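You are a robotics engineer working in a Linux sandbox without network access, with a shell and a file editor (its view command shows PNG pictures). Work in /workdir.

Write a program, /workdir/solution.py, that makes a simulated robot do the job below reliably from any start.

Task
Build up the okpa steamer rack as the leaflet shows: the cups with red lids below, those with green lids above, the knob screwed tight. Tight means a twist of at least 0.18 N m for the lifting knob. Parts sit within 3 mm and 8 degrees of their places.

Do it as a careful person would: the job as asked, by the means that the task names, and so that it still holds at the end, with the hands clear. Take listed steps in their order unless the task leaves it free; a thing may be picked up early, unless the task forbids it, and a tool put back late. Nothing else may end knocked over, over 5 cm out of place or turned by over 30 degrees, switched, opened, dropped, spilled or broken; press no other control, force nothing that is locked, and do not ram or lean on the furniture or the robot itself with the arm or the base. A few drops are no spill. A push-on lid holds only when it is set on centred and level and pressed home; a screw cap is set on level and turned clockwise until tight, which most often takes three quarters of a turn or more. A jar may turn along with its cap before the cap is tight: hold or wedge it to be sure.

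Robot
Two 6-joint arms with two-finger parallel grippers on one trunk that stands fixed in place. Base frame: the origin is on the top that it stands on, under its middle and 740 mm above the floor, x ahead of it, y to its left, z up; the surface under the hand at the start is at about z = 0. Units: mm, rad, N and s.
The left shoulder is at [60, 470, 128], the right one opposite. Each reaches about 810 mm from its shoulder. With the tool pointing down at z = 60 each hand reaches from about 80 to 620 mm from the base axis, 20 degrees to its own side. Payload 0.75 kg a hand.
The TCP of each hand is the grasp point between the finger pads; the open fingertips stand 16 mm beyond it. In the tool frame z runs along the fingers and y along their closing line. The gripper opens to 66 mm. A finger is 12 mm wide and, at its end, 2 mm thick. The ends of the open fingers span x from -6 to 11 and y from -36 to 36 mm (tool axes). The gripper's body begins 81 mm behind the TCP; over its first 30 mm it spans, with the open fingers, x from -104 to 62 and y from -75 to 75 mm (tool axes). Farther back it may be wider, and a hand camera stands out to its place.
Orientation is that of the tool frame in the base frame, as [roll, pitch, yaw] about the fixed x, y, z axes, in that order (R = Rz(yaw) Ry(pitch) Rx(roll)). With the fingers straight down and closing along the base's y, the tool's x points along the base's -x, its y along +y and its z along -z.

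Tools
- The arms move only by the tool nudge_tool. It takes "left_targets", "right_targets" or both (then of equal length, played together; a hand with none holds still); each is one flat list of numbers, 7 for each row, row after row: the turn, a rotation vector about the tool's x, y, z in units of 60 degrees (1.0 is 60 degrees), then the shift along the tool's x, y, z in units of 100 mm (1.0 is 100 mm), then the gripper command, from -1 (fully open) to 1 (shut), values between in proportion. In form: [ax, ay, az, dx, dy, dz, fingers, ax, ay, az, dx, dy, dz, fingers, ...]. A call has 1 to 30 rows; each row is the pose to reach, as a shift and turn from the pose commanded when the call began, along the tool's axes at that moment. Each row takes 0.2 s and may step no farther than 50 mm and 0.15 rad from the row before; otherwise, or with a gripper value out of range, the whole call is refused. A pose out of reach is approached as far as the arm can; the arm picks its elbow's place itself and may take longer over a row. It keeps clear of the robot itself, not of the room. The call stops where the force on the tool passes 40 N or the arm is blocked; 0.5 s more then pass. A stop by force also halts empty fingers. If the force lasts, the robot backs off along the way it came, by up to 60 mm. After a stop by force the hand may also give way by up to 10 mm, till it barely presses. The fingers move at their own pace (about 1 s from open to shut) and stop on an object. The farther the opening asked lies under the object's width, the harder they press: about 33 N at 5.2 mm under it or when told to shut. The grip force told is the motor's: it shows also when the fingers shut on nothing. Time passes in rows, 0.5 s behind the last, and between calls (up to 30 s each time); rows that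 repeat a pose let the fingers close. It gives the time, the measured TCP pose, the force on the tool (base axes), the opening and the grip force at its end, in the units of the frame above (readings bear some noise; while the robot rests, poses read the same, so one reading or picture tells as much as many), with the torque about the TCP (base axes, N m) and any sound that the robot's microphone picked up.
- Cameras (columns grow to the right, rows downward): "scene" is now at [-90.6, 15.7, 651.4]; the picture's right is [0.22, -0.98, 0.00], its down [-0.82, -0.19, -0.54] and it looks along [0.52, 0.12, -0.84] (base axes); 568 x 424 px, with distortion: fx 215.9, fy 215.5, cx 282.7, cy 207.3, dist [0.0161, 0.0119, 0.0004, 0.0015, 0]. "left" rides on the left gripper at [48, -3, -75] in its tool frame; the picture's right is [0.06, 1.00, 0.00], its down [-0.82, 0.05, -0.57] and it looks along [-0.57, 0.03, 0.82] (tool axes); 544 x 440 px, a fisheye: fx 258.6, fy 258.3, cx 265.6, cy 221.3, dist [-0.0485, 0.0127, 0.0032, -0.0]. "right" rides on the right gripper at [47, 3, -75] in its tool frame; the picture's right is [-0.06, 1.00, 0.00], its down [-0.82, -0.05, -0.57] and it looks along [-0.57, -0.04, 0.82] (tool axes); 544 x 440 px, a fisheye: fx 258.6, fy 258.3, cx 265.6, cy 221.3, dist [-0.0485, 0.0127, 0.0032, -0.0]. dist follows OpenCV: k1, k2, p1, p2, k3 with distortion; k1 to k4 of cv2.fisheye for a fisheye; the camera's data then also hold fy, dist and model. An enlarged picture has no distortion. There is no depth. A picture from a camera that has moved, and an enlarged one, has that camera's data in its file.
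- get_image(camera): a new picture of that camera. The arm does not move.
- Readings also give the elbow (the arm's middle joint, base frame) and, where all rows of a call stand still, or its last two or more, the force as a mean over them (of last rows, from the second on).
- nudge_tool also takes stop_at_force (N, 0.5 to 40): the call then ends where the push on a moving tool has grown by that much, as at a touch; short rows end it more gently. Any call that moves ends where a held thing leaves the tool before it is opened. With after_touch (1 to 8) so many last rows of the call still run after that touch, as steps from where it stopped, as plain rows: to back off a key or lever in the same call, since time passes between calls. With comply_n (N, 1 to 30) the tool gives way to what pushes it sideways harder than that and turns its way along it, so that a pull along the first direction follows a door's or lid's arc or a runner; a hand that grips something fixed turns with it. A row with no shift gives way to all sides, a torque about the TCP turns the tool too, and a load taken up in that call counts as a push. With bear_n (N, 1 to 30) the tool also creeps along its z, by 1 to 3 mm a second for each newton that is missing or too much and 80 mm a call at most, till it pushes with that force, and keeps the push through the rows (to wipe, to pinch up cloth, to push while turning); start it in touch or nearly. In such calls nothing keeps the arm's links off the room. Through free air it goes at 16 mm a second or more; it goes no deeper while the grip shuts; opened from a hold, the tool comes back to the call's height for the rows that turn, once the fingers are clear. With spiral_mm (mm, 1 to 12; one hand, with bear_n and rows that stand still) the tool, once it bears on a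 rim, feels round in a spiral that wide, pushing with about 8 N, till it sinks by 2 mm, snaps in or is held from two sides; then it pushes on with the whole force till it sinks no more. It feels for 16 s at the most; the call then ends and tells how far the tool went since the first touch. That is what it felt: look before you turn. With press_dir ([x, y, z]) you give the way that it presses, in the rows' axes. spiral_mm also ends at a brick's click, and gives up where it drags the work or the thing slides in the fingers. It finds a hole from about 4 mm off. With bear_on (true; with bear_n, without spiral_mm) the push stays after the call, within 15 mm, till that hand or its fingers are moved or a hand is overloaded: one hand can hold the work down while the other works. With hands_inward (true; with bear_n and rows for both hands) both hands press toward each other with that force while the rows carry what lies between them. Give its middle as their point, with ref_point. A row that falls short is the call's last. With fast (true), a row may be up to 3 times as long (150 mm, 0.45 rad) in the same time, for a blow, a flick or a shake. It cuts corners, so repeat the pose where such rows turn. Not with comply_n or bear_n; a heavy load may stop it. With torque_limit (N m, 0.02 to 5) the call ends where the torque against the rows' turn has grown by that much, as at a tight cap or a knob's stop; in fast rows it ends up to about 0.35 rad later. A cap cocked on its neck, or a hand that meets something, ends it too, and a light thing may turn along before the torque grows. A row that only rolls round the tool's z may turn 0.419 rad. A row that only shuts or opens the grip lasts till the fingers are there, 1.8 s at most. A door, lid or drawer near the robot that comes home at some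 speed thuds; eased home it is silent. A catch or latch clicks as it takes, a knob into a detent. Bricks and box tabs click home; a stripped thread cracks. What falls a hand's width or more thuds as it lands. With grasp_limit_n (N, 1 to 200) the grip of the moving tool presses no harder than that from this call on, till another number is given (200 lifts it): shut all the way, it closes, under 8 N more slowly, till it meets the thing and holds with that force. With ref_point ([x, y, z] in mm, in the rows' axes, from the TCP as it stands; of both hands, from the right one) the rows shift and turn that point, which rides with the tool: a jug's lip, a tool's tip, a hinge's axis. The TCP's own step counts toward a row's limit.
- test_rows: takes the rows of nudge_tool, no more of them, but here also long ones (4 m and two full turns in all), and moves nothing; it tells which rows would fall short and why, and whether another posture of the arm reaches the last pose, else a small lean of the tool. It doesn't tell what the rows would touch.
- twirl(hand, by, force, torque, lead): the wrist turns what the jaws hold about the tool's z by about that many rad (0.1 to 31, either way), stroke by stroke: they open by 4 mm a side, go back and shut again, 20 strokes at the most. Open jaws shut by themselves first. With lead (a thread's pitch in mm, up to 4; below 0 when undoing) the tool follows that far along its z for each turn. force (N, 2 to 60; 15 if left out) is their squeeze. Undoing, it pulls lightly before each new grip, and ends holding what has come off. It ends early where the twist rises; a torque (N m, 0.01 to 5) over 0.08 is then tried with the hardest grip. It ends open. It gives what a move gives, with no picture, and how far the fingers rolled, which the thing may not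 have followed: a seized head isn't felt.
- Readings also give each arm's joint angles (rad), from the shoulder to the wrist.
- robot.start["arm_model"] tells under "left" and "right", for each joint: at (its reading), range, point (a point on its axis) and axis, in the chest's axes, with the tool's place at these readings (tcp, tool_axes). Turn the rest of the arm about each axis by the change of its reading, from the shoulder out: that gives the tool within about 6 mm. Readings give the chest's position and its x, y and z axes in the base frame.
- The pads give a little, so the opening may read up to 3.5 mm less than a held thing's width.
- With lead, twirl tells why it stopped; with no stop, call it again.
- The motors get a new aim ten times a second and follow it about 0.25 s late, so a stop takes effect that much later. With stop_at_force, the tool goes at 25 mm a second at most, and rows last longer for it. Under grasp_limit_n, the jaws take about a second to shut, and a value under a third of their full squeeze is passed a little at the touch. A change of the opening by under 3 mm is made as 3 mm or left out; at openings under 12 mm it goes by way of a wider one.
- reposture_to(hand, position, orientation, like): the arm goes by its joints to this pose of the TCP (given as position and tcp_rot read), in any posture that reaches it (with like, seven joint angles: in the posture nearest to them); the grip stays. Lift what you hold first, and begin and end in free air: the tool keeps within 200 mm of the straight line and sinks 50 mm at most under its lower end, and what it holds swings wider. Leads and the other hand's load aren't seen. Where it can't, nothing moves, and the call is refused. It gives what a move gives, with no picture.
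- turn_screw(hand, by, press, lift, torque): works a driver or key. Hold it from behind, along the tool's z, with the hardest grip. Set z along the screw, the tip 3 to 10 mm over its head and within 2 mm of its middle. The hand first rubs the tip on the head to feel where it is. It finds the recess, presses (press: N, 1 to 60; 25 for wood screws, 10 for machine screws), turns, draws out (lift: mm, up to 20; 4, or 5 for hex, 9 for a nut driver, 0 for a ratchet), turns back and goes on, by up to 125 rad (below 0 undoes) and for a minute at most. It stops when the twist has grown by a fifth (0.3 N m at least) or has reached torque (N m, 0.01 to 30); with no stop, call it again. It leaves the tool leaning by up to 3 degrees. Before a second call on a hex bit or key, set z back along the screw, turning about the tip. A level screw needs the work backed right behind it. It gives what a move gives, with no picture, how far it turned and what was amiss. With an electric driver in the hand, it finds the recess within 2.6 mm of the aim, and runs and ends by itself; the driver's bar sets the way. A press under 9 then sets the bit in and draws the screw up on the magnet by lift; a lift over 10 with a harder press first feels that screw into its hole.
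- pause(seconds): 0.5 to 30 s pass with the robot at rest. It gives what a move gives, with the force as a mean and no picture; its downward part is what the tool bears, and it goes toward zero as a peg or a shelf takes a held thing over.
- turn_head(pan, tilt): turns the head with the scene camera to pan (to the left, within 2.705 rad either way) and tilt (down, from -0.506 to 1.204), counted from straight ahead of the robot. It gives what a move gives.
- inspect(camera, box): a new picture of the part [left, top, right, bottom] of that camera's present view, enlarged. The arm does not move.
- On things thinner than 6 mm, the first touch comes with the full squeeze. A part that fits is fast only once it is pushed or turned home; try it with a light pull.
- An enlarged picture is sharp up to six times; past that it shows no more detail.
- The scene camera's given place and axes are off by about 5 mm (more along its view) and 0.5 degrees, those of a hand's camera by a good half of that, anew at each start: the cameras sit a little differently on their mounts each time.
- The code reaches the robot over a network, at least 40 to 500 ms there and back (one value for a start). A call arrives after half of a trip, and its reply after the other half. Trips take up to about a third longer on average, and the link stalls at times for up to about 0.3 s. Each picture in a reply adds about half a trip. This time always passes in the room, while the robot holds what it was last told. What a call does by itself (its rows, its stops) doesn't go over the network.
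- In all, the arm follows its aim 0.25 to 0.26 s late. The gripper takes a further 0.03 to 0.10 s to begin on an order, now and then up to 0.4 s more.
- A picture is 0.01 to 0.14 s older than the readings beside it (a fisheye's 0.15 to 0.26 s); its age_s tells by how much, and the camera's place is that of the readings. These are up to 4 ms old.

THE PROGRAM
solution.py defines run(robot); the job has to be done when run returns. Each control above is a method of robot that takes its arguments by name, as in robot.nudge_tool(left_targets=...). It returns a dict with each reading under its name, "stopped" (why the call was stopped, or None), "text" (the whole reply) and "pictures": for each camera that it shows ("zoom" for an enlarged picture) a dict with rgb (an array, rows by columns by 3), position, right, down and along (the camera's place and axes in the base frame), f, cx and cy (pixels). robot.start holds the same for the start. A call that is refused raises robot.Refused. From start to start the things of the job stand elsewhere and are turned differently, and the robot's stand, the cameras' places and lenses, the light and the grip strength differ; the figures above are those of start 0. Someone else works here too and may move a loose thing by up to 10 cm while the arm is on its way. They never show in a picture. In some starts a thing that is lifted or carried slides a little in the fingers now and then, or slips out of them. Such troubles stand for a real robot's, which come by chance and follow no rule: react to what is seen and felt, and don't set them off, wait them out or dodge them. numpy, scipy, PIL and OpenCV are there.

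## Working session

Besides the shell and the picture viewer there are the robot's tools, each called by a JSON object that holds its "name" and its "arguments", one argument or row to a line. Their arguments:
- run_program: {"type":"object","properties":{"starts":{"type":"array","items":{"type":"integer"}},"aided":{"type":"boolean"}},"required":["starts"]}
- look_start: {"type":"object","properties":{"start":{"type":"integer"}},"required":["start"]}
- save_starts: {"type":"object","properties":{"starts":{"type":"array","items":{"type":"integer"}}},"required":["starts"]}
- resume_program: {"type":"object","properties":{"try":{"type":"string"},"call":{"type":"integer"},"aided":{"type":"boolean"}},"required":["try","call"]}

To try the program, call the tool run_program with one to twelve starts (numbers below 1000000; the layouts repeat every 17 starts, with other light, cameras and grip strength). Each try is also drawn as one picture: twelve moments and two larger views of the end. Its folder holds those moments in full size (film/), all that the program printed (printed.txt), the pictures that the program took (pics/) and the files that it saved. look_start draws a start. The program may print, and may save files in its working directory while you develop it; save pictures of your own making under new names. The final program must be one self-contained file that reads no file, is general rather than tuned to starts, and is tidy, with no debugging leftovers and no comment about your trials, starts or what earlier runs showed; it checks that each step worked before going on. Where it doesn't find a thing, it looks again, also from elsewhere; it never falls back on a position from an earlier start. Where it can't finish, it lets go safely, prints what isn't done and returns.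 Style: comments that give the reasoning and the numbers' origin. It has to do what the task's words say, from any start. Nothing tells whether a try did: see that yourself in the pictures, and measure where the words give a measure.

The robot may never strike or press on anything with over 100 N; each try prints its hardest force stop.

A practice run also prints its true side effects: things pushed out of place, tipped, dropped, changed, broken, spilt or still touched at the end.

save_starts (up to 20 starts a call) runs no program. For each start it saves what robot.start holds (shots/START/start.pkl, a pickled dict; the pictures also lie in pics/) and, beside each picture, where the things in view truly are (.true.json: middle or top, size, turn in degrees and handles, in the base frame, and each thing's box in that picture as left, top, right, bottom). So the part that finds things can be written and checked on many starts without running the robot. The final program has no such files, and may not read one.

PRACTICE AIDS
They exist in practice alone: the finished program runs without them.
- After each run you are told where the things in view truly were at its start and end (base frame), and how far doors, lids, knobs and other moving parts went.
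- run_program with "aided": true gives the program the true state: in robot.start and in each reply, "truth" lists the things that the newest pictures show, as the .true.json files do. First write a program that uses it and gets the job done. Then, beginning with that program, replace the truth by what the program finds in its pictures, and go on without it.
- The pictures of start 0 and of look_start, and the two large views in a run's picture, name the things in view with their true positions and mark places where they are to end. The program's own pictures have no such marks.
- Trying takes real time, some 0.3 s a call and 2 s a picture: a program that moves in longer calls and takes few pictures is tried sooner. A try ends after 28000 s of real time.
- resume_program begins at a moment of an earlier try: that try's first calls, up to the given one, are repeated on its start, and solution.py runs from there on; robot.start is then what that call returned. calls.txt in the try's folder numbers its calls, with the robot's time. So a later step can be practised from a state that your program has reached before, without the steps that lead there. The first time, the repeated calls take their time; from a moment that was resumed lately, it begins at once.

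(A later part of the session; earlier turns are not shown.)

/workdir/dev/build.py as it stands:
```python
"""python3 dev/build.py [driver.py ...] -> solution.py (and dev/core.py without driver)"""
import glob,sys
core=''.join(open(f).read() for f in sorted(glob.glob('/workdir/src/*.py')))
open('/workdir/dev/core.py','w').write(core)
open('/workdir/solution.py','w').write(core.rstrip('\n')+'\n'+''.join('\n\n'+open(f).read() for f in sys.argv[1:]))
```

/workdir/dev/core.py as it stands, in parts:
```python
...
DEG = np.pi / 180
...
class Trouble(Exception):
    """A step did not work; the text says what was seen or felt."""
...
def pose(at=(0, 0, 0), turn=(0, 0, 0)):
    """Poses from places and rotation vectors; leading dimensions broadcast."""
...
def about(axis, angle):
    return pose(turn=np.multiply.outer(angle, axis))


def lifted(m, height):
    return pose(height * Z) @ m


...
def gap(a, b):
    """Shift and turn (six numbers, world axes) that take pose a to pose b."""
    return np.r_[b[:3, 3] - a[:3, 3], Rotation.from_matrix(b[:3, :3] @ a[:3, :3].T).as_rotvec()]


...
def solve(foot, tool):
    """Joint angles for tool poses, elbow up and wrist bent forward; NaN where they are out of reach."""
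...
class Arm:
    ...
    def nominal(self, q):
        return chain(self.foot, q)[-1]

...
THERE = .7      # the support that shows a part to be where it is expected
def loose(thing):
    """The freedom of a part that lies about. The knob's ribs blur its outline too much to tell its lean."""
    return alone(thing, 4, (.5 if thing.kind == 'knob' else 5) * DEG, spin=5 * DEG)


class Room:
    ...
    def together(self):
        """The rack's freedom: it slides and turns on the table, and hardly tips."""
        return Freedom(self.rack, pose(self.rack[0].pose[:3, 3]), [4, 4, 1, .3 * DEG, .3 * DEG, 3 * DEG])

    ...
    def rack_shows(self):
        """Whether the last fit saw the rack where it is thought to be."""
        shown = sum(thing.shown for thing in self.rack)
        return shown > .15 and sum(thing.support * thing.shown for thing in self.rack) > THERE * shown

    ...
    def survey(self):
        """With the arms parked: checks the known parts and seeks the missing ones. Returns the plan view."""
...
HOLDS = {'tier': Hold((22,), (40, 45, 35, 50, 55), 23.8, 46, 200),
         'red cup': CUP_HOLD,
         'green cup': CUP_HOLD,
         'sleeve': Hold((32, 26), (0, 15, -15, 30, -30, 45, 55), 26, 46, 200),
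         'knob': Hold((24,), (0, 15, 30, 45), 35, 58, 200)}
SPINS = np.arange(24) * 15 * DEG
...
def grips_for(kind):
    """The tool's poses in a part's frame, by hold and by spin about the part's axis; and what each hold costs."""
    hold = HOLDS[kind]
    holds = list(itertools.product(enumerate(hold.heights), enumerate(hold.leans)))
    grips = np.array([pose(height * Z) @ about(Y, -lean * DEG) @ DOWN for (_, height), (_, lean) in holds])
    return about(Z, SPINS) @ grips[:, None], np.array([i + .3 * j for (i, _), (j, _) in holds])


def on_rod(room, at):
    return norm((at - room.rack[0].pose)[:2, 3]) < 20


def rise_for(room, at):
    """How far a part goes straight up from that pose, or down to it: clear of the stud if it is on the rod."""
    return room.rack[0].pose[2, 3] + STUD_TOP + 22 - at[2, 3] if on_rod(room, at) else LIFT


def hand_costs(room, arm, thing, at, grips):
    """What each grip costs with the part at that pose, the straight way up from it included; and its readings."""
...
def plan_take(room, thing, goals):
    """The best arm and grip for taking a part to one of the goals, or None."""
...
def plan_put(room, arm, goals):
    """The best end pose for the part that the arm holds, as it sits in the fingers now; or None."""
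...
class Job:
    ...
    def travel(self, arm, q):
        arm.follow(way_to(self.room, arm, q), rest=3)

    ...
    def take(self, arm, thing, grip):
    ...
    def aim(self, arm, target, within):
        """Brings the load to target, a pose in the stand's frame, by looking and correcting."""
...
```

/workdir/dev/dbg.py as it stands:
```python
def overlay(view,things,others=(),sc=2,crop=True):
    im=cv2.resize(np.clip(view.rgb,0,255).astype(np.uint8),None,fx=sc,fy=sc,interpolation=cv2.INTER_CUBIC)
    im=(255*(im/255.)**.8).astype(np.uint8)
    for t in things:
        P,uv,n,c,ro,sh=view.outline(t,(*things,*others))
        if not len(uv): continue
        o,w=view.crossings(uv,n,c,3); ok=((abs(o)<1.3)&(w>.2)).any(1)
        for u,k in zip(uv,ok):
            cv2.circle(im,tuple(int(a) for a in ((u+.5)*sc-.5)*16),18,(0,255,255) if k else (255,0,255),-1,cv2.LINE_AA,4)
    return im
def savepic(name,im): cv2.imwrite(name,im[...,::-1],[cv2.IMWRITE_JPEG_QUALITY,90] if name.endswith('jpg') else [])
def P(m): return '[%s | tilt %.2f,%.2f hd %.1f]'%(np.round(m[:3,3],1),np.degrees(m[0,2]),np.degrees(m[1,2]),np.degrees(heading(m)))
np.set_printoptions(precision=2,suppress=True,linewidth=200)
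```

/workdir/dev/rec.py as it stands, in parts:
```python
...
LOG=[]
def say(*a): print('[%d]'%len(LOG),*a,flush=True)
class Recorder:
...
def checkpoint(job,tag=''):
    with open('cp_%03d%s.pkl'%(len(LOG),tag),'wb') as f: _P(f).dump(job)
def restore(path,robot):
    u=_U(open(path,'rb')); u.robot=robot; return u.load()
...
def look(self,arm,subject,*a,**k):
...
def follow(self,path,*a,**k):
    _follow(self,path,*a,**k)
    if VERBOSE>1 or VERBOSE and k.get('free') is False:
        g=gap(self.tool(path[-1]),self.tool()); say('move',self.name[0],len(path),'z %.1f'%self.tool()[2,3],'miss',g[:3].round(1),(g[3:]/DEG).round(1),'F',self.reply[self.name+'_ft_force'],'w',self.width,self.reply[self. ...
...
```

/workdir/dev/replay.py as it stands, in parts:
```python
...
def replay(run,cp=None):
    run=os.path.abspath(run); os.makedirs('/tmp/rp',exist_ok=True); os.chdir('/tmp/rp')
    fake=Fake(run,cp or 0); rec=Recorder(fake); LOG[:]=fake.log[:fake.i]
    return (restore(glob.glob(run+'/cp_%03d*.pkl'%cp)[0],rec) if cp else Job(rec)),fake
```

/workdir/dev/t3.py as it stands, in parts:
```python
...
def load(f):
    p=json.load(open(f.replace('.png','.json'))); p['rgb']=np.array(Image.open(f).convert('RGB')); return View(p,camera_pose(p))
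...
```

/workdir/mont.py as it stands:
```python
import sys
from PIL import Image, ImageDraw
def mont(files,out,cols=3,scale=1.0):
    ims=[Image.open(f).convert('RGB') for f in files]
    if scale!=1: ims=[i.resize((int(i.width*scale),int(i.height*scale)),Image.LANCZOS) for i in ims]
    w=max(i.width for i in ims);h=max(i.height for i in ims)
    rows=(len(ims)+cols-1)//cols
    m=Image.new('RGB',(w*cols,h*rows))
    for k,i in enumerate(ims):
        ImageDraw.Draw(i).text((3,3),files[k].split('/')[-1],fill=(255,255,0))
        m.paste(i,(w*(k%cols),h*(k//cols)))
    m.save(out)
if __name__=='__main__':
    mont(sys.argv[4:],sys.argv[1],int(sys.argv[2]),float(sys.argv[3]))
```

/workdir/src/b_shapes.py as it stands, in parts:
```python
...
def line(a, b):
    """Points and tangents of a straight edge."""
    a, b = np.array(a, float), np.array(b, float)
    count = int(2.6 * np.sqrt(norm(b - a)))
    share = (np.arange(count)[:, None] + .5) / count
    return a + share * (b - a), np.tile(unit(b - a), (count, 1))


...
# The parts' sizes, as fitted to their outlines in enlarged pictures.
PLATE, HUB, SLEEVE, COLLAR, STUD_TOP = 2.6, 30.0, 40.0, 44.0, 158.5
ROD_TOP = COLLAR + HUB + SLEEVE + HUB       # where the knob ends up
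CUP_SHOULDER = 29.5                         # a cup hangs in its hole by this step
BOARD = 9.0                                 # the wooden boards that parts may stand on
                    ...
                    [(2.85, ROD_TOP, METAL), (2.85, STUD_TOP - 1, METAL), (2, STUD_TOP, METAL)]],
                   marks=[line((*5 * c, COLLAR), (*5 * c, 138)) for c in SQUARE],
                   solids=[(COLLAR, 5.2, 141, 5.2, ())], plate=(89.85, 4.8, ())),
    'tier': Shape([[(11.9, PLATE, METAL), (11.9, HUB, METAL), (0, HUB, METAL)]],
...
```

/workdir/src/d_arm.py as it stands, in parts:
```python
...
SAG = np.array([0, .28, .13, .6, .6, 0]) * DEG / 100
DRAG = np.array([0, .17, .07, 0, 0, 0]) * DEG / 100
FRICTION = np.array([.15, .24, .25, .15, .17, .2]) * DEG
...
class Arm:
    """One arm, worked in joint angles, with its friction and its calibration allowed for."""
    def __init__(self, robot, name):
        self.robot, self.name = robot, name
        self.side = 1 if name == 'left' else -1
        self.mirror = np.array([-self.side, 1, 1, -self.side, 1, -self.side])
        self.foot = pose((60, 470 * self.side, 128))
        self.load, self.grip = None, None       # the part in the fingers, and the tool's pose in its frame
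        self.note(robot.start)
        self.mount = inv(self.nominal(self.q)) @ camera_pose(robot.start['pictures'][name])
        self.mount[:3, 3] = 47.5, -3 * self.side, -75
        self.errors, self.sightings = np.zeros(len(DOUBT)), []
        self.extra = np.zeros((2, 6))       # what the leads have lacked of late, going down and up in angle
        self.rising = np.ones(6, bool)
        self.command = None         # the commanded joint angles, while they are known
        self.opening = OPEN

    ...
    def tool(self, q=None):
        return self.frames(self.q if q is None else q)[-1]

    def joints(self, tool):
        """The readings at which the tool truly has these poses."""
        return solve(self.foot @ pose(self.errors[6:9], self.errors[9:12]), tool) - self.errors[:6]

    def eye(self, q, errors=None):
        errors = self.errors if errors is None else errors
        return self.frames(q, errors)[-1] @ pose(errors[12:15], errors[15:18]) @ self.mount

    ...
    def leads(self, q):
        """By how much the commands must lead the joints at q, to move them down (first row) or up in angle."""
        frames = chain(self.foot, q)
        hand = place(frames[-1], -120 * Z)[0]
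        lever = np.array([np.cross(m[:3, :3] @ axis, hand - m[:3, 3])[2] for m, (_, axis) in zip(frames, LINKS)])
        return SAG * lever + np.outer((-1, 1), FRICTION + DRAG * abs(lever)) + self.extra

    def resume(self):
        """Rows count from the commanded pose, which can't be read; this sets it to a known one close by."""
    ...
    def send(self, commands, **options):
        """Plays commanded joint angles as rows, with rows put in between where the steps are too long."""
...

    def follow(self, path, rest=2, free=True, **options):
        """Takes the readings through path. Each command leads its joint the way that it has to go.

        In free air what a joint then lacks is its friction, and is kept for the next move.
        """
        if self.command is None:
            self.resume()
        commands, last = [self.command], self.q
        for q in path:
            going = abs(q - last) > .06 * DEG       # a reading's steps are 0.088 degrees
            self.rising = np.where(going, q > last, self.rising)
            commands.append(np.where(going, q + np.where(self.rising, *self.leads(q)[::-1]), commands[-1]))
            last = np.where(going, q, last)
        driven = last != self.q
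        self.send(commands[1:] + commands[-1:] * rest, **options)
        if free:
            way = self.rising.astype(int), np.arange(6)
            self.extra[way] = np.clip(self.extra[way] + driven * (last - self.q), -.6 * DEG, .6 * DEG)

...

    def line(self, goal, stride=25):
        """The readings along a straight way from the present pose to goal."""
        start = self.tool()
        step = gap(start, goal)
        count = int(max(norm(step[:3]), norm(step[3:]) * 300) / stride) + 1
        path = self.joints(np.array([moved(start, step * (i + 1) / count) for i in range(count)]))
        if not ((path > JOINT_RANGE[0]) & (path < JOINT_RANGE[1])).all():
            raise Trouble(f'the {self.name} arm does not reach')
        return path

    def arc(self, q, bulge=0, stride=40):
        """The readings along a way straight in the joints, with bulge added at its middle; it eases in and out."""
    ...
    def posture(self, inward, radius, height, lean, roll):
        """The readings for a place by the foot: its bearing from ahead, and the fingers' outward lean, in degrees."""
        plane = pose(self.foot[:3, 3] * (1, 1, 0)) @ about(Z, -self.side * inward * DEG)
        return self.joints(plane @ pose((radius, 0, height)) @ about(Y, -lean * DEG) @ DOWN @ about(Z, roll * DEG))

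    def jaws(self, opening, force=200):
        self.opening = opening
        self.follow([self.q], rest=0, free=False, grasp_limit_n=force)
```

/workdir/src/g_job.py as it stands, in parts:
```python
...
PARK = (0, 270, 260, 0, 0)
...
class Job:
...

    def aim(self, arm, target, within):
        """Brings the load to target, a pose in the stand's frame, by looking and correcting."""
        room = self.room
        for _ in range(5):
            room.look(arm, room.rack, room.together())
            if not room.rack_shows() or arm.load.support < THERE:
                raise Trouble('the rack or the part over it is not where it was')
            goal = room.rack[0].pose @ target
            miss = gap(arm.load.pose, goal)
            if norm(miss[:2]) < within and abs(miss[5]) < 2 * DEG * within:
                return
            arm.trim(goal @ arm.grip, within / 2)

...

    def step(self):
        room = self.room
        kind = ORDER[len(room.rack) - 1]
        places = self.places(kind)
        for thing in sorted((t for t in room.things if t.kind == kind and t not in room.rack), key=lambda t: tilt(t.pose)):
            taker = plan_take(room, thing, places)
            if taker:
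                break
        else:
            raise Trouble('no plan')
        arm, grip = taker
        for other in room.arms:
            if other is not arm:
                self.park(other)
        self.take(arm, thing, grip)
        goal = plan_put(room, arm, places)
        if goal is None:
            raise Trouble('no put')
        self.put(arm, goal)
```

View /workdir/pics/m.jpg

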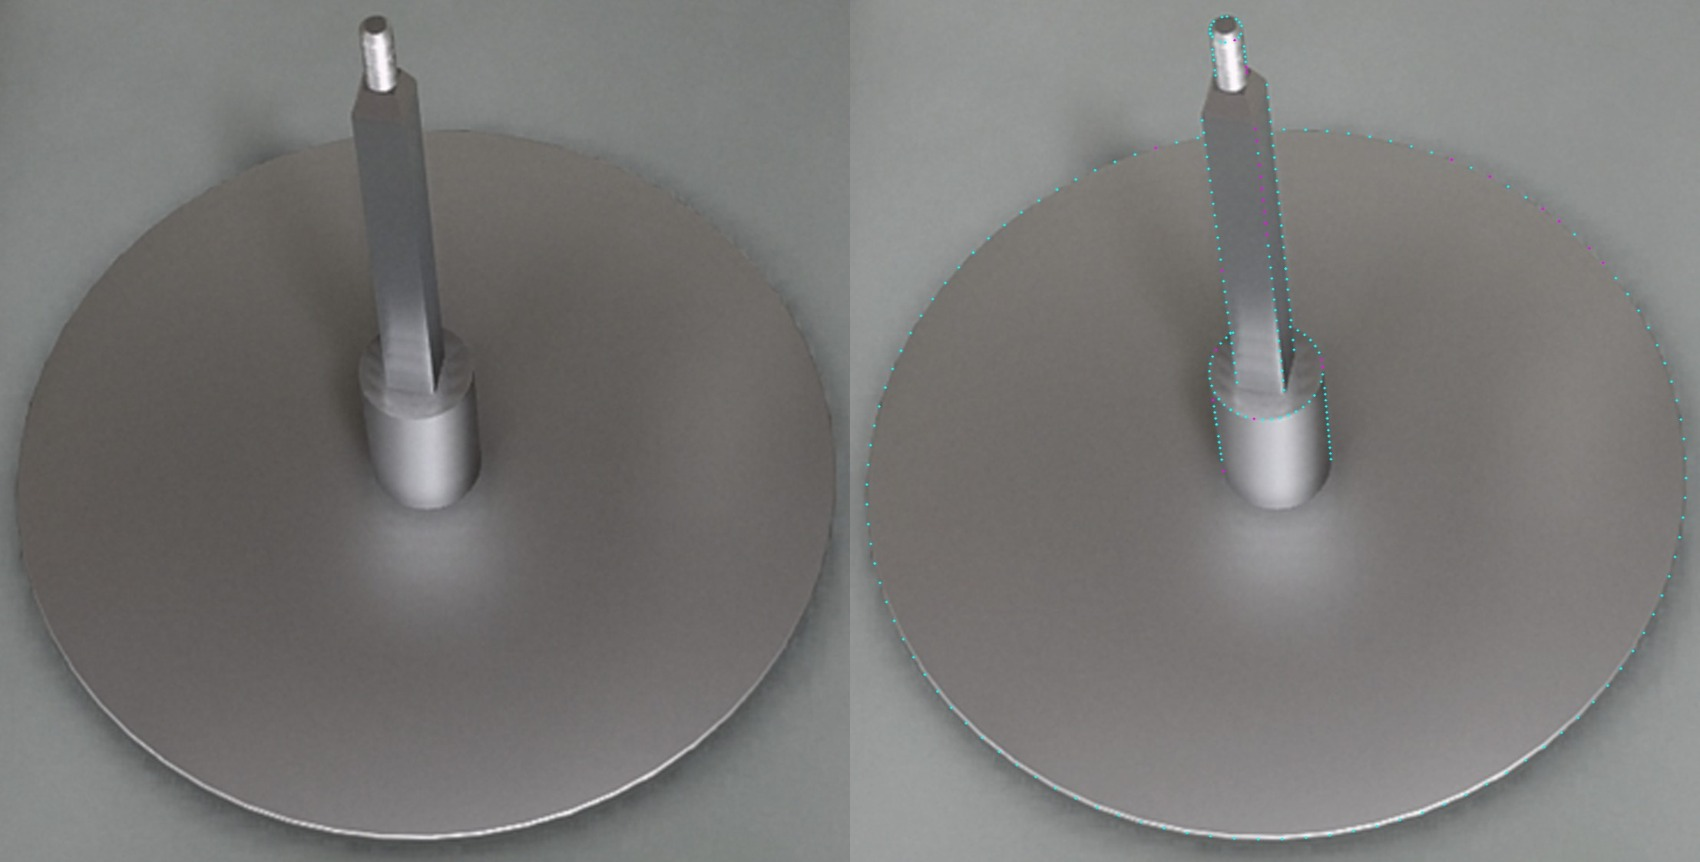

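```bash
cd /workdir && sed -i 's/plate=(89.85, 4.8, ())/plate=(89.68, 4.8, ())/; s/= 2.6, 30.0, 40.0, 44.0, 158.5/= 2.6, 30.0, 40.0, 44.4, 158.7/' src/b_shapes.py && cat > dev/x6.py <<'E'
def run(robot):
    global VERBOSE
    rec=Recorder(robot); job=restore('/workdir/runs/009_start46/cp_061.pkl',rec); room=job.room
    for a in room.arms: a.extra=np.zeros((2,6))
    try:
        room.survey(); say('stand',P(room.rack[0].pose))
        VERBOSE=0
        places=job.places('tier'); thing=[t for t in room.things if t.kind=='tier'][0]
        arm,grip=plan_take(room,thing,places); job.take(arm,thing,grip); goal=plan_put(room,arm,places)
        rise=rise_for(room,goal); seat=inv(room.rack[0].pose)@goal
        job.travel(arm,arm.joints(lifted(goal,rise)@arm.grip)); job.aim(arm,lifted(seat,rise),4)
        for off in [(0,0,0),(2,0,0),(-2,0,0),(0,2,0),(0,-2,0),(3,0,0),(-3,0,0),(0,3,0),(0,-3,0),(0,0,4),(0,0,-8)]:
            s=pose((off[0],off[1],0),(0,0,off[2]*DEG))@seat; n0=len(LOG)
            arm.follow(arm.line(room.rack[0].pose@lifted(s,rise-17)@arm.grip,8))
            job.aim(arm,lifted(s,rise-17),1); a=inv(room.rack[0].pose)@arm.load.pose; n=len(LOG)-n0
            o=''
            for dz in ((29,) if not off[2] else (29,50)):
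                arm.follow(arm.line(room.rack[0].pose@lifted(s,rise-dz)@arm.grip,2),free=False); F=arm.reply[arm.name+'_ft_force']
                b=inv(room.rack[0].pose)@arm.load.pose; st=room.rack[0].pose
                room.look(arm,room.rack,room.together()); c=inv(room.rack[0].pose)@arm.load.pose; g=gap(st,room.rack[0].pose)
                o+='\n     read %s seen %s F %s stand by %s %.1f'%(b[:3,3].round(1),P(c),F,g[:3].round(1),g[5]/DEG)
            say(off,n,'calls; hover',P(a),o)
            arm.follow(arm.line(room.rack[0].pose@lifted(s,rise)@arm.grip,6),free=False)
    except Trouble as e: say('TROUBLE',e)
    finally: pickle.dump(LOG,open('log.pkl','wb'))
E
python3 dev/build.py dev/dbg.py dev/rec.py dev/x6.py
```

```text
(no output)
```

{"name": "resume_program", "arguments": {
  "try": "009_start46",
  "call": 61,
  "aided": true
}}

```text
start 46: the program ran to its end; ended at 252 s after 162 calls; force stops 0; side effects: steam high is still touched; picture: runs/010_start46/film.png
truly, at the start (base frame, mm): steamer stand middle [271.0, 97.0, 80.0], turned 176.0 degrees; steamer tier middle [396.0, 396.0, 24.0], turned 93.0 degrees; red okpa cup middle [204.0, 465.0, 35.0], turned 103.0 degrees; red okpa cup middle [20.0, -296.0, 26.0], turned 34.0 degrees; red okpa cup middle [66.0, 237.0, 26.0], turned 124.0 degrees; red okpa cup middle [444.0, -90.0, 25.0], turned -176.0 degrees; steamer tier middle [485.0, -333.0, 24.0], turned 95.0 degrees; green okpa cup middle [261.0, -362.0, 35.0], turned 149.0 degrees; green okpa cup middle [238.0, 379.0, 35.0], turned 130.0 degrees; green okpa cup middle [258.0, -261.0, 35.0], turned -175.0 degrees; green okpa cup middle [482.0, -22.0, 26.0], turned -22.0 degrees; spacer sleeve middle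 [325.0, 266.0, 29.0], turned 6.0 degrees; lifting knob middle [499.0, 116.0, 14.0], turned 27.0 degrees; yellow t-shirt middle [300.0, 644.0, 35.0], its own corners (two of the hem, then the upper outer ends) [[295.0, 563.0, 2.0], [277.0, 639.0, 1.0], [398.0, 661.0, 1.0], [227.0, 583.0, 3.0]], the middle of its top edge [352.0, 736.0, 2.0], 17% lying open; left cup board middle [360.0, 365.0, 5.0], turned -90.0 degrees; right cup board middle [355.0, -281.0, 5.0], turned -91.0 degrees
truly, at the end (base frame, mm): steamer stand middle [271.0, 96.0, 80.0], turned 176.0 degrees; steamer tier middle [396.0, 396.0, 24.0], turned 93.0 degrees; red okpa cup middle [204.0, 465.0, 35.0], turned 103.0 degrees; red okpa cup middle [20.0, -296.0, 26.0], turned 34.0 degrees; red okpa cup middle [66.0, 237.0, 26.0], turned 124.0 degrees; red okpa cup middle [444.0, -90.0, 25.0], turned -176.0 degrees; steamer tier middle [271.0, 95.0, 193.0], turned 168.0 degrees; green okpa cup middle [238.0, 379.0, 35.0], turned 130.0 degrees; green okpa cup middle [482.0, -22.0, 26.0], turned -22.0 degrees; spacer sleeve middle [325.0, 266.0, 29.0], turned 6.0 degrees; lifting knob middle [499.0, 116.0, 14.0], turned 27.0 degrees; left cup board middle [360.0, 365.0, 5.0], turned -90.0 degrees; yellow t-shirt middle [300.0, 644.0, 35.0], its own corners (two of the hem, then the upper outer ends) [[295.0, 563.0, 2.0], [277.0, 639.0, 1.0], [398.0, 661.0, 1.0], [227.0, 583.0, 3.0]], the middle of its top edge [352.0, 736.0, 2.0], 17% lying open; steamer leaflet middle [647.0, 47.0, 133.0], turned -89.0 degrees; right cup board middle [355.0, -281.0, 5.0], turned -91.0 degrees
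   0.5 150.1] | tilt -0.12,-0.25 hd -89.5] F [-0.8, 2.2, 1.4] stand by [-0.  -0.  -0.1] -0.1
[54] (2, 0, 0) 21 calls; hover [[  1.6   0.4 157.9] | tilt 0.35,-0.07 hd -90.4] 
     read [  1.4  -1.8 156.1] seen [[  0.4  -1.5 155.9] | tilt 0.20,0.41 hd -90.0] F [-0.2, 4.4, 0.9] stand by [-0.1  0.   0. ] 0.3
[67] (-2, 0, 0) 9 calls; hover [[ -2.4   0.9 160.6] | tilt 0.32,-0.47 hd -90.6] 
     read [ -2.9  -0.  153.4] seen [[ -1.8  -0.3 154.2] | tilt 0.05,0.18 hd -90.4] F [0.3, 4.2, 1.1] stand by [0.1 0.  0. ] 0.0
[78] (0, 2, 0) 7 calls; hover [[  0.2   2.  158.9] | tilt -0.09,-0.45 hd -90.0] 
     read [ -0.2   1.2 152.7] seen [[ -0.    1.5 154.1] | tilt 0.16,0.10 hd -89.5] F [0.0, 3.0, 1.6] stand by [ 0.2 -0.  -0.1] -0.4
[97] (0, -2, 0) 15 calls; hover [[ -0.7  -1.7 158.4] | tilt -0.02,-0.52 hd -90.6] 
     read [  0.1  -4.4 158.5] seen [[  0.1  -3.8 158.3] | tilt 0.19,0.61 hd -90.0] F [3.1, 12.8, 0.7] stand by [0.  0.1 0. ] -0.0
[104] (3, 0, 0) 3 calls; hover [[  2.9  -1.  167.7] | tilt -0.22,0.77 hd -90.2] 
     read [  2.7  -0.6 150.6] seen [[  2.7  -0.5 151.3] | tilt 0.04,0.12 hd -90.3] F [0.6, 2.3, 1.3] stand by [ 0.2  0.2 -0. ] 0.3
[111] (-3, 0, 0) 3 calls; hover [[ -3.4  -0.6 162.4] | tilt -0.06,0.23 hd -90.6] 
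     read [ -4.   -2.6 158.3] seen [[ -4.2  -2.1 157.9] | tilt -2.36,-1.78 hd -89.7] F [0.2, 5.6, 9.4] stand by [-0.2 -0.1 -0.2] -0.3
[122] (0, 3, 0) 7 calls; hover [[  0.    2.9 161.9] | tilt 0.06,-0.36 hd -90.2] 
     read [  1.    2.6 151.9] seen [[  1.9   2.2 152.2] | tilt -0.19,0.33 hd -89.1] F [0.5, 6.7, 1.5] stand by [-0.  -0.4  0. ] -0.7
[129] (0, -3, 0) 3 calls; hover [[ -0.4  -3.6 166.9] | tilt 0.15,0.82 hd -90.1] 
     read [  1.8  -1.7 146. ] seen [[  1.   -1.  146.8] | tilt -0.14,-0.74 hd -89.9] F [0.6, 2.1, 2.0] stand by [-0.   0.  -0.1] 0.1
[145] (0, 0, 4) 9 calls; hover [[ -0.5  -0.1 165.6] | tilt 0.37,0.15 hd -84.9] 
     read [ -1.1  -1.6 151.6] seen [[ -0.8  -1.5 151.1] | tilt 0.28,0.26 hd -85.7] F [0.0, -3.0, -0.3] stand by [-0.4 -0.1 -0.3] -0.1
     read [  0.3  -3.2 143.3] seen [[  0.3  -2.9 142.8] | tilt -0.02,-0.09 hd -85.7] F [-2.4, -0.4, 11.1] stand by [ 0.1 -0.3 -0.2] -0.1
[161] (0, 0, -8) 9 calls; hover [[  0.5  -0.4 162.4] | tilt -0.09,-0.19 hd -98.6] 
     read [  1.2  -2.7 156.2] seen [[  0.3  -2.3 155.6] | tilt -0.03,0.45 hd -98.1] F [1.4, 10.4, -0.4] stand by [-0.2  0.2  0.1] 0.1
     read [ -1.7  -1.1 138.1] seen [[ -1.1  -1.2 139.4] | tilt -1.65,-0.14 hd -97.2] F [-1.3, 1.0, 6.9] stand by [-0.2 -0.1  0. ] -0.5
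```

```bash
cd /workdir && cat > dev/t15.py <<'E'
from core import *
import pickle,sys
np.set_printoptions(precision=1,suppress=True,linewidth=200,sign=' ')
f,name,a,b=sys.argv[1],sys.argv[2],int(sys.argv[3]),int(sys.argv[4]); side=1 if name=='left' else -1
L=pickle.load(open(f+'/log.pkl','rb')); foot=pose((60,470*side,128)); mirror=np.array([-side,1,1,-side,1,-side]); cmd=None; q0=None; c0=None
if len(sys.argv)>5:
    from replay import *
    arm=restore(sys.argv[5],None).room.arms[side<0]; cmd=arm.nominal(arm.command); q0=arm.q; c0=arm.command; np.set_printoptions(precision=1)
for i,(n,kw,r) in enumerate(L):
    if name+'_joint angles' not in r: continue
    q=np.delete(r[name+'_joint angles'],2)*mirror
    if n=='reposture_to' and kw['hand']==name:
        cmd=pose(kw['position']); cmd[:3,:3]=Rotation.from_euler('xyz',kw['orientation']).as_matrix(); c0=solve(foot,cmd)
    elif n=='nudge_tool' and name+'_targets' in kw:
        rows=np.array(kw[name+'_targets']).reshape(-1,7); cmd=cmd@pose(rows[-1,3:6]*100,rows[-1,:3]*60*DEG); c=solve(foot,cmd)
        if a<=i+1<=b: print(i+1,len(rows),'dc',(c-c0)/DEG,'dq',(q-q0)/DEG,'lead',(c-q)/DEG)
        c0=c
    q0=q
E
python3 dev/t15.py runs/010_start46 right 20 80 runs/009_start46/cp_061.pkl | sed 's/  */ /g'
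```

```text
21 18 dc [ 43.9 11.7 -33.6 5.3 -14.1 -43.3] dq [ 43.9 9.9 -33.7 5.5 -13.5 -43.6] lead [-0. -0.7 -0.8 -0.4 -0.3 -0.1]
24 4 dc [-0.7 -3.2 4.5 -0.4 -3.1 1.3] dq [-0.4 -0.7 3.6 -0.3 -2.7 1.1] lead [-0.3 -3.2 0.1 -0.5 -0.8 0. ]
27 8 dc [-0. 2.9 1.8 -1.3 -1.6 2. ] dq [-0.3 0.3 2. -0.9 -2. 1.4] lead [-0. -0.6 -0.1 -0.9 -0.4 0.6]
30 8 dc [ 0.2 -3.3 -5.3 2.5 4.3 -4.5] dq [ 0.1 -0.9 -4.4 1.9 3.9 -3.8] lead [ 0.1 -3. -0.9 -0.3 0. -0.1]
31 5 dc [ 0.2 2.9 3.5 -1.5 -2.6 2.9] dq [ 0.1 0.3 3. -1.2 -2.4 2.8] lead [ 0.2 -0.4 -0.4 -0.5 -0.2 0. ]
34 3 dc [ 0.1 -0. 0. 0.5 -0.2 -0.4] dq [ 0.2 0.2 0. 0.1 -0.2 -0.2] lead [ 0. -0.6 -0.4 -0.2 -0.1 -0.2]
35 3 dc [ 0. -0. 0. -0.7 0.4 0.5] dq [ 0. 0. 0.1 -0.3 0. 0.3] lead [ 0. -0.6 -0.5 -0.6 0.3 -0.1]
36 3 dc [ 0. 0. -0. -0.3 0.2 0.1] dq [ 0. 0. 0. -0.3 0.4 0. ] lead [ 0. -0.6 -0.5 -0.6 0.1 0.1]
37 3 dc [ 0. -0. 0. 0. -0.4 0.2] dq [ 0. 0.4 -0.2 -0.2 -0.2 0.2] lead [ 0. -1. -0.4 -0.4 -0.1 0.1]
40 3 dc [ 0.1 -0. 0. 0.7 0.4 0.2] dq [ 0. 0. 0.1 0.5 0. 0. ] lead [ 0.1 -1. -0.4 -0.2 0.3 0.3]
41 3 dc [ 0.1 0. -0. -0. 0.1 0.2] dq [ 0. 0. 0.2 0.1 0. 0.3] lead [ 0.2 -1. -0.7 -0.3 0.4 0.2]
42 3 dc [ 0.1 -0. 0. -0.5 -0.6 0.1] dq [ 0.1 0. -0.1 -0.1 0.2 0. ] lead [ 0.2 -1. -0.5 -0.7 -0.4 0.3]
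43 3 dc [ 0. 0. 0. -0.3 -0.1 0.1] dq [ 0. 0. 0. -0.2 -0.3 0.1] lead [ 0.2 -1. -0.5 -0.7 -0.2 0.4]
46 3 dc [-0. 0. -0. -0.3 0.9 0.2] dq [ 0.1 0. 0. -0.2 0.7 0.1] lead [ 0.1 -1. -0.5 -0.9 0. 0.5]
47 3 dc [ 0. -0. 0. -0.5 -0.5 0.3] dq [ 0. 0. -0.1 -0.8 0. 0.8] lead [ 0.1 -1. -0.4 -0.6 -0.4 -0. ]
48 3 dc [-0. 0. -0. 0.6 -0.1 -0.4] dq [ 0. 0.1 0. 0.2 0. -0.1] lead [ 0.1 -1.1 -0.4 -0.2 -0.5 -0.3]
49 3 dc [ 0. 0. 0. -0. 0. 0.] dq [ 0. 0. 0. 0. 0. 0.] lead [ 0.1 -1.1 -0.4 -0.2 -0.5 -0.3]
52 6 dc [-0.6 -0. 1. -0. -1.2 0.7] dq [-0.2 0. 0.4 0. -1.2 0. ] lead [-0.3 -1.1 0.1 -0.2 -0.5 0.4]
55 7 dc [ 0.6 -3. -4.4 2.3 3.8 -4.8] dq [ 0.3 -1. -3.4 2.2 3.3 -3.9] lead [-0. -3.1 -0.9 -0.2 -0. -0.5]
56 5 dc [-1. 3.3 2.7 -1.5 -2.9 2.4] dq [-0.8 0.8 2.1 -1.3 -2.8 2.1] lead [-0.2 -0.6 -0.3 -0.4 -0.1 -0.2]
59 3 dc [ 0.4 0. 0. 1. 0.8 -0.3] dq [ 0.3 0. 0.1 0.5 0.6 -0.2] lead [ 0. -0.6 -0.3 0.1 0.1 -0.4]
60 3 dc [-0. 0. 0. -0.9 0.2 0.4] dq [ 0. 0.1 0. -0.2 0.2 -0.1] lead [ 0. -0.6 -0.3 -0.6 0.1 0.1]
61 3 dc [ 0. 0. -0. -0.2 0. 0.3] dq [ 0. 0.1 0. 0. 0. 0. ] lead [ 0. -0.8 -0.3 -0.8 0.1 0.5]
62 3 dc [ 0. 0. 0. -0.3 0.1 0.4] dq [ 0. 0. 0. -0.4 0.2 0.5] lead [ 0. -0.8 -0.3 -0.6 -0. 0.4]
65 7 dc [-0.2 -0. 1.8 -0.4 -2.1 1.3] dq [-0.2 0.1 1.2 -0.4 -1.5 1.3] lead [-0.1 -0.9 0.3 -0.7 -0.6 0.4]
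68 7 dc [-0.1 -3.2 -4.7 3.1 3.4 -5.2] dq [-0.1 -1.2 -3.3 2.5 2.6 -4.4] lead [-0.1 -2.9 -1.1 -0.1 0.2 -0.4]
69 5 dc [ 0.3 2.5 3.9 -2.2 -2.2 3.8] dq [ 0.1 0.1 3.2 -1.9 -2. 3.4] lead [ 0.1 -0.5 -0.5 -0.5 0. -0. ]
72 3 dc [ 0. 0. 0. 1. -0.3 -1. ] dq [ 0. 0.1 0.1 0.7 -0.2 -0.7] lead [ 0.1 -0.5 -0.5 -0.2 -0.1 -0.3]
73 3 dc [ 0. 0. 0. -0.5 -0.2 -0.2] dq [ 0. 0.2 0. -0.1 -0.1 -0.3] lead [ 0.1 -0.7 -0.5 -0.5 -0.2 -0.2]
76 6 dc [-0. 0. 1.5 -1. -1.3 1.9] dq [ 0.1 0.1 1.3 -1.3 -1.3 1.7] lead [ 0. -0.9 -0.3 -0.2 -0.2 -0. ]
79 7 dc [ 0. -2.9 -4.6 2.3 3.8 -4. ] dq [-0.1 -1.1 -3.4 2.4 3.1 -3.9] lead [ 0.1 -2.7 -1.5 -0.3 0.6 -0.2]
80 5 dc [ 0.1 4. 1.3 -1.4 -1.7 2.2] dq [ 0.1 2.2 0.1 -1.2 -1. 2.1] lead [ 0.1 -0.8 -0.3 -0.5 -0.2 -0.1]
```

```bash
cd /workdir && python3 - <<'E'
p='src/d_arm.py'; s=open(p).read()
s=s.replace("        self.extra = np.zeros((2, 6))       # what the leads have lacked of late, going down and up in angle\n        self.rising = np.ones(6, bool)\n","")
s=s.replace("""        return SAG * lever + np.outer((-1, 1), FRICTION + DRAG * abs(lever)) + self.extra""","""        if self.load and self.load.kind == 'tier':      # it adds a quarter to the weight
            lever *= 1.25
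        return SAG * lever + np.outer((-1, 1), FRICTION + DRAG * abs(lever))""")
a=s.index("    def follow("); b=s.index("    def line(self")
s=s[:a]+'''    def follow(self, path, rest=2, **options):
        """Takes the readings through path and rests for so many rows. Each command leads its joint the way it has to go."""
        if self.command is None:
            self.resume()
        commands, last = [self.command], self.q
        for q in path:
            going = abs(q - last) > .06 * DEG       # a reading's steps are 0.088 degrees
            down, up = self.leads(q)
            commands.append(np.where(going, q + np.where(q > last, up, down), commands[-1]))
            last = np.where(going, q, last)
        self.send(commands[1:] + commands[-1:] * rest, **options)

    def dipped(self, q, depth):
        """The readings q with the shoulder alone turned, so that the tool sinks by depth."""
        return q + np.eye(6)[1] * depth / norm((self.tool(q) - self.foot)[:2, 3])

    def dip(self, depth):
        """Lowers the tool by the shoulder alone; returns how far it sank.

        A joint sticks and slips by some 0.3 degrees, so a straight way strays by 2 mm.
        But the stud is about level with the shoulder, whose errors there only change the depth.
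        """
        height = self.tool()[2, 3]
        self.follow(np.linspace(self.q, self.dipped(self.q, depth), 4)[1:])
        return height - self.tool()[2, 3]

    def trim(self, goal, within):
        """Sets the tool so that a dip would take it to within so many mm of goal. Tells whether it was so already.

        The wrist does the most, at the cost of a slight tilt: its short lever makes its slips small.
        """
        ease = np.array([.1, 0, .08, 1, 1, 1]) * DEG
        weigh = 1 / np.array([.3, .3, 3, .7 * DEG, .7 * DEG, DEG])
        owed = np.zeros(6)
        for tries in range(5):
            q = self.dipped(self.q, (self.tool() - goal)[2, 3])
            miss = gap(self.tool(q), goal)
            if norm(miss[:2]) < within and norm(miss[3:]) < 1.5 * DEG * within:
                return tries == 0
            slopes = weigh[:, None] * np.array([gap(self.tool(q), self.tool(q + step)) for step in np.diag(ease)]).T
            step = ease * np.linalg.solve(slopes.T @ slopes + np.eye(6), slopes.T @ (weigh * miss))
            aim = self.q + step + np.where(step * owed > 0, owed, 0)        # a joint that stuck is asked for more
            self.follow([aim])
            owed = aim - self.q
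        return False

'''+s[b:]
s=s.replace("rest=0, free=False, grasp","rest=0, grasp")
open(p,'w').write(s)

p='src/g_job.py'; s=open(p).read()
a=s.index("    def aim("); b=s.index("    def step(")
s=s[:a]+'''    def sight(self, arm):
        """Measures the load against the rack; returns the stand's pose."""
        room = self.room
        room.look(arm, room.rack, room.together())
        if not room.rack_shows() or arm.load.support < THERE:
            raise Trouble('the rack or the part over it is not where it was')
        return room.rack[0].pose

    def hover(self, arm, entry):
        """Brings the load to 12 mm over the stud, from where a dip takes it to entry, a pose in the stand's frame."""
        over = STUD_TOP + 12 - entry[2, 3]
        arm.follow(arm.arc(arm.dipped(arm.joints(self.sight(arm) @ entry @ arm.grip), -over), stride=5))
        for _ in range(3):
            if arm.trim(self.sight(arm) @ entry @ arm.grip, .8):
                return

    def thread(self, arm, seat):
        """Gets a tier or the sleeve over the stud and the rod's tapered tip, onto its full square."""
        def height():
            return (inv(self.room.rack[0].pose) @ arm.load.pose)[2, 3]

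        for x, y, turn in ((0, 0, 0), (1, 0, 2), (-1, 0, -2), (0, 1, 4), (0, -1, -4)):
            self.hover(arm, pose((x, y, SQUARE_TOP - seat[2, 3]), (0, 0, turn * DEG)) @ seat)
            # Dips of 10 mm press with some 15 N at the most.
            while height() > SQUARE_TOP - 3 and arm.dip(10) > 3:
                pass
            if height() <= SQUARE_TOP - 3:
                return
            arm.dip(height() - STUD_TOP - 15)
        raise Trouble(f'the {arm.load.kind} does not go onto the rod')

    def lower(self, arm, goal):
        for _ in range(3):
            arm.follow(arm.line(lifted(goal, -1.5) @ arm.grip, 6))
            if (arm.load.pose - goal)[2, 3] < 1.5:
                return

    def put(self, arm, goal):
        room, thing = self.room, arm.load
        rise = rise_for(room, goal)
        seat = inv(room.rack[0].pose) @ goal
        self.travel(arm, arm.joints(lifted(goal, rise) @ arm.grip))
        if thing.kind == 'knob':
            return self.hover(arm, lifted(seat, 12))
        if on_rod(room, goal):
            self.thread(arm, seat)
        else:
            arm.follow(arm.line(self.sight(arm) @ lifted(seat, CUP_SHOULDER + 12) @ arm.grip, 12))
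            arm.trim(self.sight(arm) @ lifted(seat, CUP_SHOULDER + 12) @ arm.grip, 2)
        self.lower(arm, room.rack[0].pose @ seat)
        arm.load = None
        arm.jaws(HOLDS[thing.kind].opening)
        arm.follow(arm.line(lifted(arm.tool(), rise), 15))
        thing.pose = room.rack[0].pose @ seat
        room.look(arm, room.rack, room.together())
        room.look(arm, [thing], loose(thing))
        room.rack.append(thing)

'''+s[b:]
s=s.replace("""        for other in room.arms:
            if other is not arm:
""","""        for other in room.arms:
            if other is not arm and abs(other.q - other.posture(*PARK)).max() > .1:
""")
open(p,'w').write(s)
p='src/b_shapes.py'; s=open(p).read()
s=s.replace("CUP_SHOULDER = 29.5 ","SQUARE_TOP = 138.0                          # above this the rod tapers\nCUP_SHOULDER = 29.5 ").replace("(*5 * c, 138)","(*5 * c, SQUARE_TOP)")
open(p,'w').write(s)
p='dev/rec.py'; s=open(p).read()
s=s.replace("VERBOSE>1 or VERBOSE and k.get('free') is False","VERBOSE>1")
s+='''_dip=Arm.dip
def dip(self,d):
    r=_dip(self,d)
    if VERBOSE and self.load: say('dip %.0f -> %.1f'%(d,r),P(inv(JOB[0].room.rack[0].pose)@self.load.pose),self.reply[self.name+'_ft_force'])
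    return r
Arm.dip=dip
JOB=[]
'''
open(p,'w').write(s)
E
cat > dev/x5.py <<'E'
def run(robot):
    global VERBOSE
    rec=Recorder(robot); job=restore('/workdir/runs/009_start46/cp_061.pkl',rec); JOB.append(job)
    try:
        job.room.survey(); out=[]
        for k in range(12):
            job.step(); checkpoint(job); out.append('[%d] done %s %s'%(len(LOG),job.room.rack[-1].kind,P(inv(job.room.rack[0].pose)@job.room.rack[-1].pose)))
    except Trouble as e: say('TROUBLE',e)
    finally: pickle.dump(LOG,open('log.pkl','wb')); print(' '*2000); print('\n'.join(out))
E
python3 dev/build.py dev/dbg.py dev/rec.py dev/x5.py
```

```text
(no output)
```

{"name": "resume_program", "arguments": {
  "try": "009_start46",
  "call": 61,
  "aided": true
}}

```text
start 46: the program ran to its end; ended at 189 s after 79 calls; force stops 0; side effects: steam red0 is still touched; picture: runs/011_start46/film.png
truly, at the start (base frame, mm): steamer stand middle [271.0, 97.0, 80.0], turned 176.0 degrees; steamer tier middle [396.0, 396.0, 24.0], turned 93.0 degrees; red okpa cup middle [204.0, 465.0, 35.0], turned 103.0 degrees; red okpa cup middle [20.0, -296.0, 26.0], turned 34.0 degrees; red okpa cup middle [66.0, 237.0, 26.0], turned 124.0 degrees; red okpa cup middle [444.0, -90.0, 25.0], turned -176.0 degrees; steamer tier middle [485.0, -333.0, 24.0], turned 95.0 degrees; green okpa cup middle [261.0, -362.0, 35.0], turned 149.0 degrees; green okpa cup middle [238.0, 379.0, 35.0], turned 130.0 degrees; green okpa cup middle [258.0, -261.0, 35.0], turned -175.0 degrees; green okpa cup middle [482.0, -22.0, 26.0], turned -22.0 degrees; spacer sleeve middle [325.0, 266.0, 29.0], turned 6.0 degrees; lifting knob middle [499.0, 116.0, 14.0], turned 27.0 degrees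; yellow t-shirt middle [300.0, 644.0, 35.0], its own corners (two of the hem, then the upper outer ends) [[295.0, 563.0, 2.0], [277.0, 639.0, 1.0], [398.0, 661.0, 1.0], [227.0, 583.0, 3.0]], the middle of its top edge [352.0, 736.0, 2.0], 17% lying open; left cup board middle [360.0, 365.0, 5.0], turned -90.0 degrees; right cup board middle [355.0, -281.0, 5.0], turned -91.0 degrees
truly, at the end (base frame, mm): steamer stand middle [271.0, 97.0, 80.0], turned 176.0 degrees; steamer tier middle [396.0, 396.0, 24.0], turned 93.0 degrees; red okpa cup middle [204.0, 466.0, 121.0], turned 103.0 degrees; red okpa cup middle [20.0, -296.0, 26.0], turned 34.0 degrees; red okpa cup middle [234.0, 142.0, 43.0], turned 144.0 degrees; red okpa cup middle [444.0, -90.0, 25.0], turned -176.0 degrees; steamer tier middle [271.0, 97.0, 60.0], turned 176.0 degrees; green okpa cup middle [261.0, -362.0, 35.0], turned 149.0 degrees; green okpa cup middle [238.0, 379.0, 35.0], turned 130.0 degrees; green okpa cup middle [258.0, -261.0, 35.0], turned -175.0 degrees; green okpa cup middle [482.0, -22.0, 26.0], turned -22.0 degrees; spacer sleeve middle [325.0, 266.0, 29.0], turned 6.0 degrees; lifting knob middle [499.0, 116.0, 14.0], turned 27.0 degrees; yellow t-shirt middle [300.0, 644.0, 35.0], its own corners (two of the hem, then the upper outer ends) [[295.0, 563.0, 2.0], [277.0, 639.0, 1.0], [398.0, 661.0, 1.0], [227.0, 583.0, 3.0]], the middle of its top edge [352.0, 736.0, 2.0], 17% lying open; left cup board middle [360.0, 365.0, 5.0], turned -90.0 degrees; right cup board middle [355.0, -281.0, 5.0], turned -91.0 degrees
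0.87 by [ 3.6  1.1 -1.2] [ 0.  -2.1  0. ]
[70] look l drift [ 0.1 -1.4  1.6] [-0.2  0.2  0. ] | red cup 1.00 by [-0.7 -1.2  1.4] [ 0.1 -0.2 -0. ]
[73] look l drift [ 1.2 -2.   2. ] [-0.1  0.2  0. ] | red cup 0.99 by [-0.2 -0.3  0.4] [-0.   0.1 -0. ]
[79] look l drift [ 0.4 -1.5  1.4] [-0.3  0.4 -0. ] | load 0.98 by [-0.4 -1.  -2.4] [-0.1 -0.3 -0. ]
[79] TROUBLE no put
                                                                                                                                                                                                                                                                                                                                                                                                                                                                                                                                                                                                                                                                                                                                                                                                                                                                                                                                                                                                                                                                                                                                                                                                                                                                                                                                                                                                                                                                                                                                                                                                                                                                                                                                                                                                                                                                                                                                                                                                                                                                                
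[40] done tier [[-1.2 -0.3 45.5] | tilt 0.08,0.14 hd 90.5]
[66] done red cup [[-41.1  41.8  17.6] | tilt -1.21,-0.26 hd -103.4]
```

```bash
cd /workdir && grep -v '^ *$' runs/011_start46/printed.txt | cut -c1-200 | head -32; cat > dev/t19.py <<'E'
from replay import *
job,fake=replay('/workdir/runs/011_start46',66); VERBOSE=0
try: job.step()
except Trouble as e: print(e)
room=job.room; arm=room.arms[0]; print(P(arm.grip), P(arm.load.pose))
for g in job.places('red cup'):
    print(hand_costs(room,arm,arm.load,g,about(Z,SPINS)@arm.grip)[0].round(1))
    print(hand_costs(room,arm,arm.load,g,grips_for('red cup')[0][0])[0].round(1))
E
ls runs/011_start46/*.pkl; cp runs/009_start46/pics/000_* runs/011_start46/pics/ -n; ls runs/011_start46/pics | head -5;  python3 dev/t19.py
```

```text
[12] look r drift [-0.7 -1.3 -0.6] [-0.2 -0.1 -0. ] | tier 0.92 by [-0.  -0.2 -0.1] [ 0.1 -0.   0.1]
[15] look r drift [-0.1 -0.8  0.2] [ 0.  -0.   0.2] | tier 0.94 by [ 0.1 -0.  -0. ] [ 0. -0. -0.]
[20] look r drift [-0.9 -0.8  0.1] [0.1 0.1 0.3] | load 0.91 by [-1.2 -1.  -0.5] [-0.2  0.5  0.2]
[23] look r drift [ 0.9 -0.6 -0.6] [-0.  -0.1  0.2] | stand 0.91 by [0.5 0.2 0.3] [-0.1 -0.1  0.9] | load 0.95 by [3.  0.4 3. ] [ 1.2 -0.3  0.9]
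[26] look r drift [ 0.7 -0.4  0.2] [ 0.  -0.3  0. ] | stand 0.88 by [-0.4 -0.2  0.7] [-0.1 -0.1  0.3] | load 0.95 by [-0.5  0.1 -0.7] [ 0.1 -0.   0. ]
[29] look r drift [ 0.1 -0.9  0.8] [ 0.  -0.2  0.1] | stand 0.88 by [-0.1  0.   0.3] [ 0.  0. -0.] | load 0.94 by [-0.1 -0.1 -0.8] [-0.1  0.1 -0. ]
[30] dip 10 -> 8.7 [[ -0.   -1.8 164.3] | tilt -0.28,-2.28 hd 90.3] [-0.9, -1.4, 0.5]
[31] dip 10 -> 9.3 [[ -0.2  -0.9 154.9] | tilt -0.11,-1.56 hd 90.2] [-0.2, 1.8, 1.6]
[32] dip 10 -> 9.5 [[ -0.2  -0.5 145.5] | tilt 0.03,-0.72 hd 90.2] [0.4, -3.2, 0.4]
[33] dip 10 -> 11.0 [[ -0.8  -0.3 134.5] | tilt -0.08,0.53 hd 90.3] [-2.4, -7.2, -1.5]
[38] look r drift [-0.  -0.4  1.1] [ 0.1 -0.2  0. ] | stand 0.94 by [ 0.  -0.1 -0. ] [-0.1  0.1 -0.9]
[40] look r drift [0.4 0.5 1.6] [-0.2 -0.   0.3] | tier 0.92 by [-1.2 -0.2  1.1] [-0.3  0.2 -0.4]
[45] look l drift [ 0.7 -1.6 -0.1] [-0.1 -0.   0. ] | red cup 0.99 by [-0.1 -0.2 -0.4] [ 0.  -0.1 -0. ]
[48] look l drift [ 1.2 -2.3 -0.4] [-0.2 -0.   0. ] | red cup 0.98 by [-0.2 -0.1  0.2] [-0.2  0.7  0. ]
[53] look l drift [ 1.3 -1.7 -0.3] [-0. -0.  0.] | load 0.80 by [ 2.6  1.2 -0.5] [ 0.2 -1.2  0. ]
[56] look l drift [ 2.2 -1.9  1.8] [ 0.4  0.7 -0.1] | stand 0.85 by [ 0.1  0.5 -0.6] [0.3 0.2 0.1] | load 0.87 by [-1.4 -0.1 -1.2] [-0.5  2.2  0.2]
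[59] look l drift [ 1.5 -1.6  0.5] [0.3 0.6 0.1] | stand 0.81 by [ 0.2 -0.1 -0.3] [-0.2 -0.2 -0. ] | load 0.85 by [0.6 0.4 0.4] [ 0.5 -0.7 -0.1]
[64] look l drift [ 1.  -0.8  0.8] [ 0.  -0.1 -0.2] | stand 0.83 by [ 0.8 -0.6  0.4] [-0.3 -0.8 -1.1]
[66] look l drift [ 0.9 -0.9  0.7] [-0.  -0.2  0. ] | red cup 0.87 by [ 3.6  1.1 -1.2] [ 0.  -2.1  0. ]
[70] look l drift [ 0.1 -1.4  1.6] [-0.2  0.2  0. ] | red cup 1.00 by [-0.7 -1.2  1.4] [ 0.1 -0.2 -0. ]
[73] look l drift [ 1.2 -2.   2. ] [-0.1  0.2  0. ] | red cup 0.99 by [-0.2 -0.3  0.4] [-0.   0.1 -0. ]
[79] look l drift [ 0.4 -1.5  1.4] [-0.3  0.4 -0. ] | load 0.98 by [-0.4 -1.  -2.4] [-0.1 -0.3 -0. ]
[79] TROUBLE no put
[40] done tier [[-1.2 -0.3 45.5] | tilt 0.08,0.14 hd 90.5]
[66] done red cup [[-41.1  41.8  17.6] | tilt -1.21,-0.26 hd -103.4]
runs/011_start46/cp_040.pkl
runs/011_start46/cp_066.pkl
runs/011_start46/log.pkl
runs/011_start46/start.pkl
000_left.json
000_left.png
000_right.json
000_right.png
000_scene.json
[70] look l drift [ 0.1 -1.4  1.6] [-0.2  0.2  0. ] | red cup 1.00 by [-0.7 -1.2  1.4] [ 0.1 -0.2 -0. ]
[73] look l drift [ 1.2 -2.   2. ] [-0.1  0.2  0. ] | red cup 0.99 by [-0.2 -0.3  0.4] [-0.   0.1 -0. ]
[79] look l drift [ 0.4 -1.5  1.4] [-0.3  0.4 -0. ] | load 0.98 by [-0.4 -1.  -2.4] [-0.1 -0.3 -0. ]
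no put
[[-0.4 -1.  47.6] | tilt 0.29,-0.17 hd -45.0] [[206.2 469.3  95.6] | tilt -0.97,-0.26 hd -119.7]
[inf inf inf inf inf inf inf inf inf inf inf inf inf inf inf inf inf inf inf inf inf inf inf inf]
[7.8 inf inf inf inf inf 5.6 5.6 inf inf inf 5.6 5.6 inf inf inf inf inf 5.6 7.  inf inf inf 5.6]
[inf inf inf inf inf inf inf inf inf inf inf inf inf inf inf inf inf inf inf inf inf inf inf inf]
[7.6 8.  inf inf inf 5.6 9.6 inf inf inf inf inf 5.6 5.6 inf inf inf 5.6 5.6 inf inf inf inf inf]
[inf inf inf inf inf inf inf inf inf inf inf inf inf inf inf inf inf inf inf inf inf inf inf inf]
[5.6 inf inf inf inf inf 9.8 5.6 inf inf inf 7.  7.7 inf inf inf inf inf 5.6 5.6 inf inf inf 5.6]
```

```bash
cd /workdir && python3 mont.py pics/m.jpg 1 1 runs/011_start46/look_{053,059,064}.jpg
```

```text
(no output)
```

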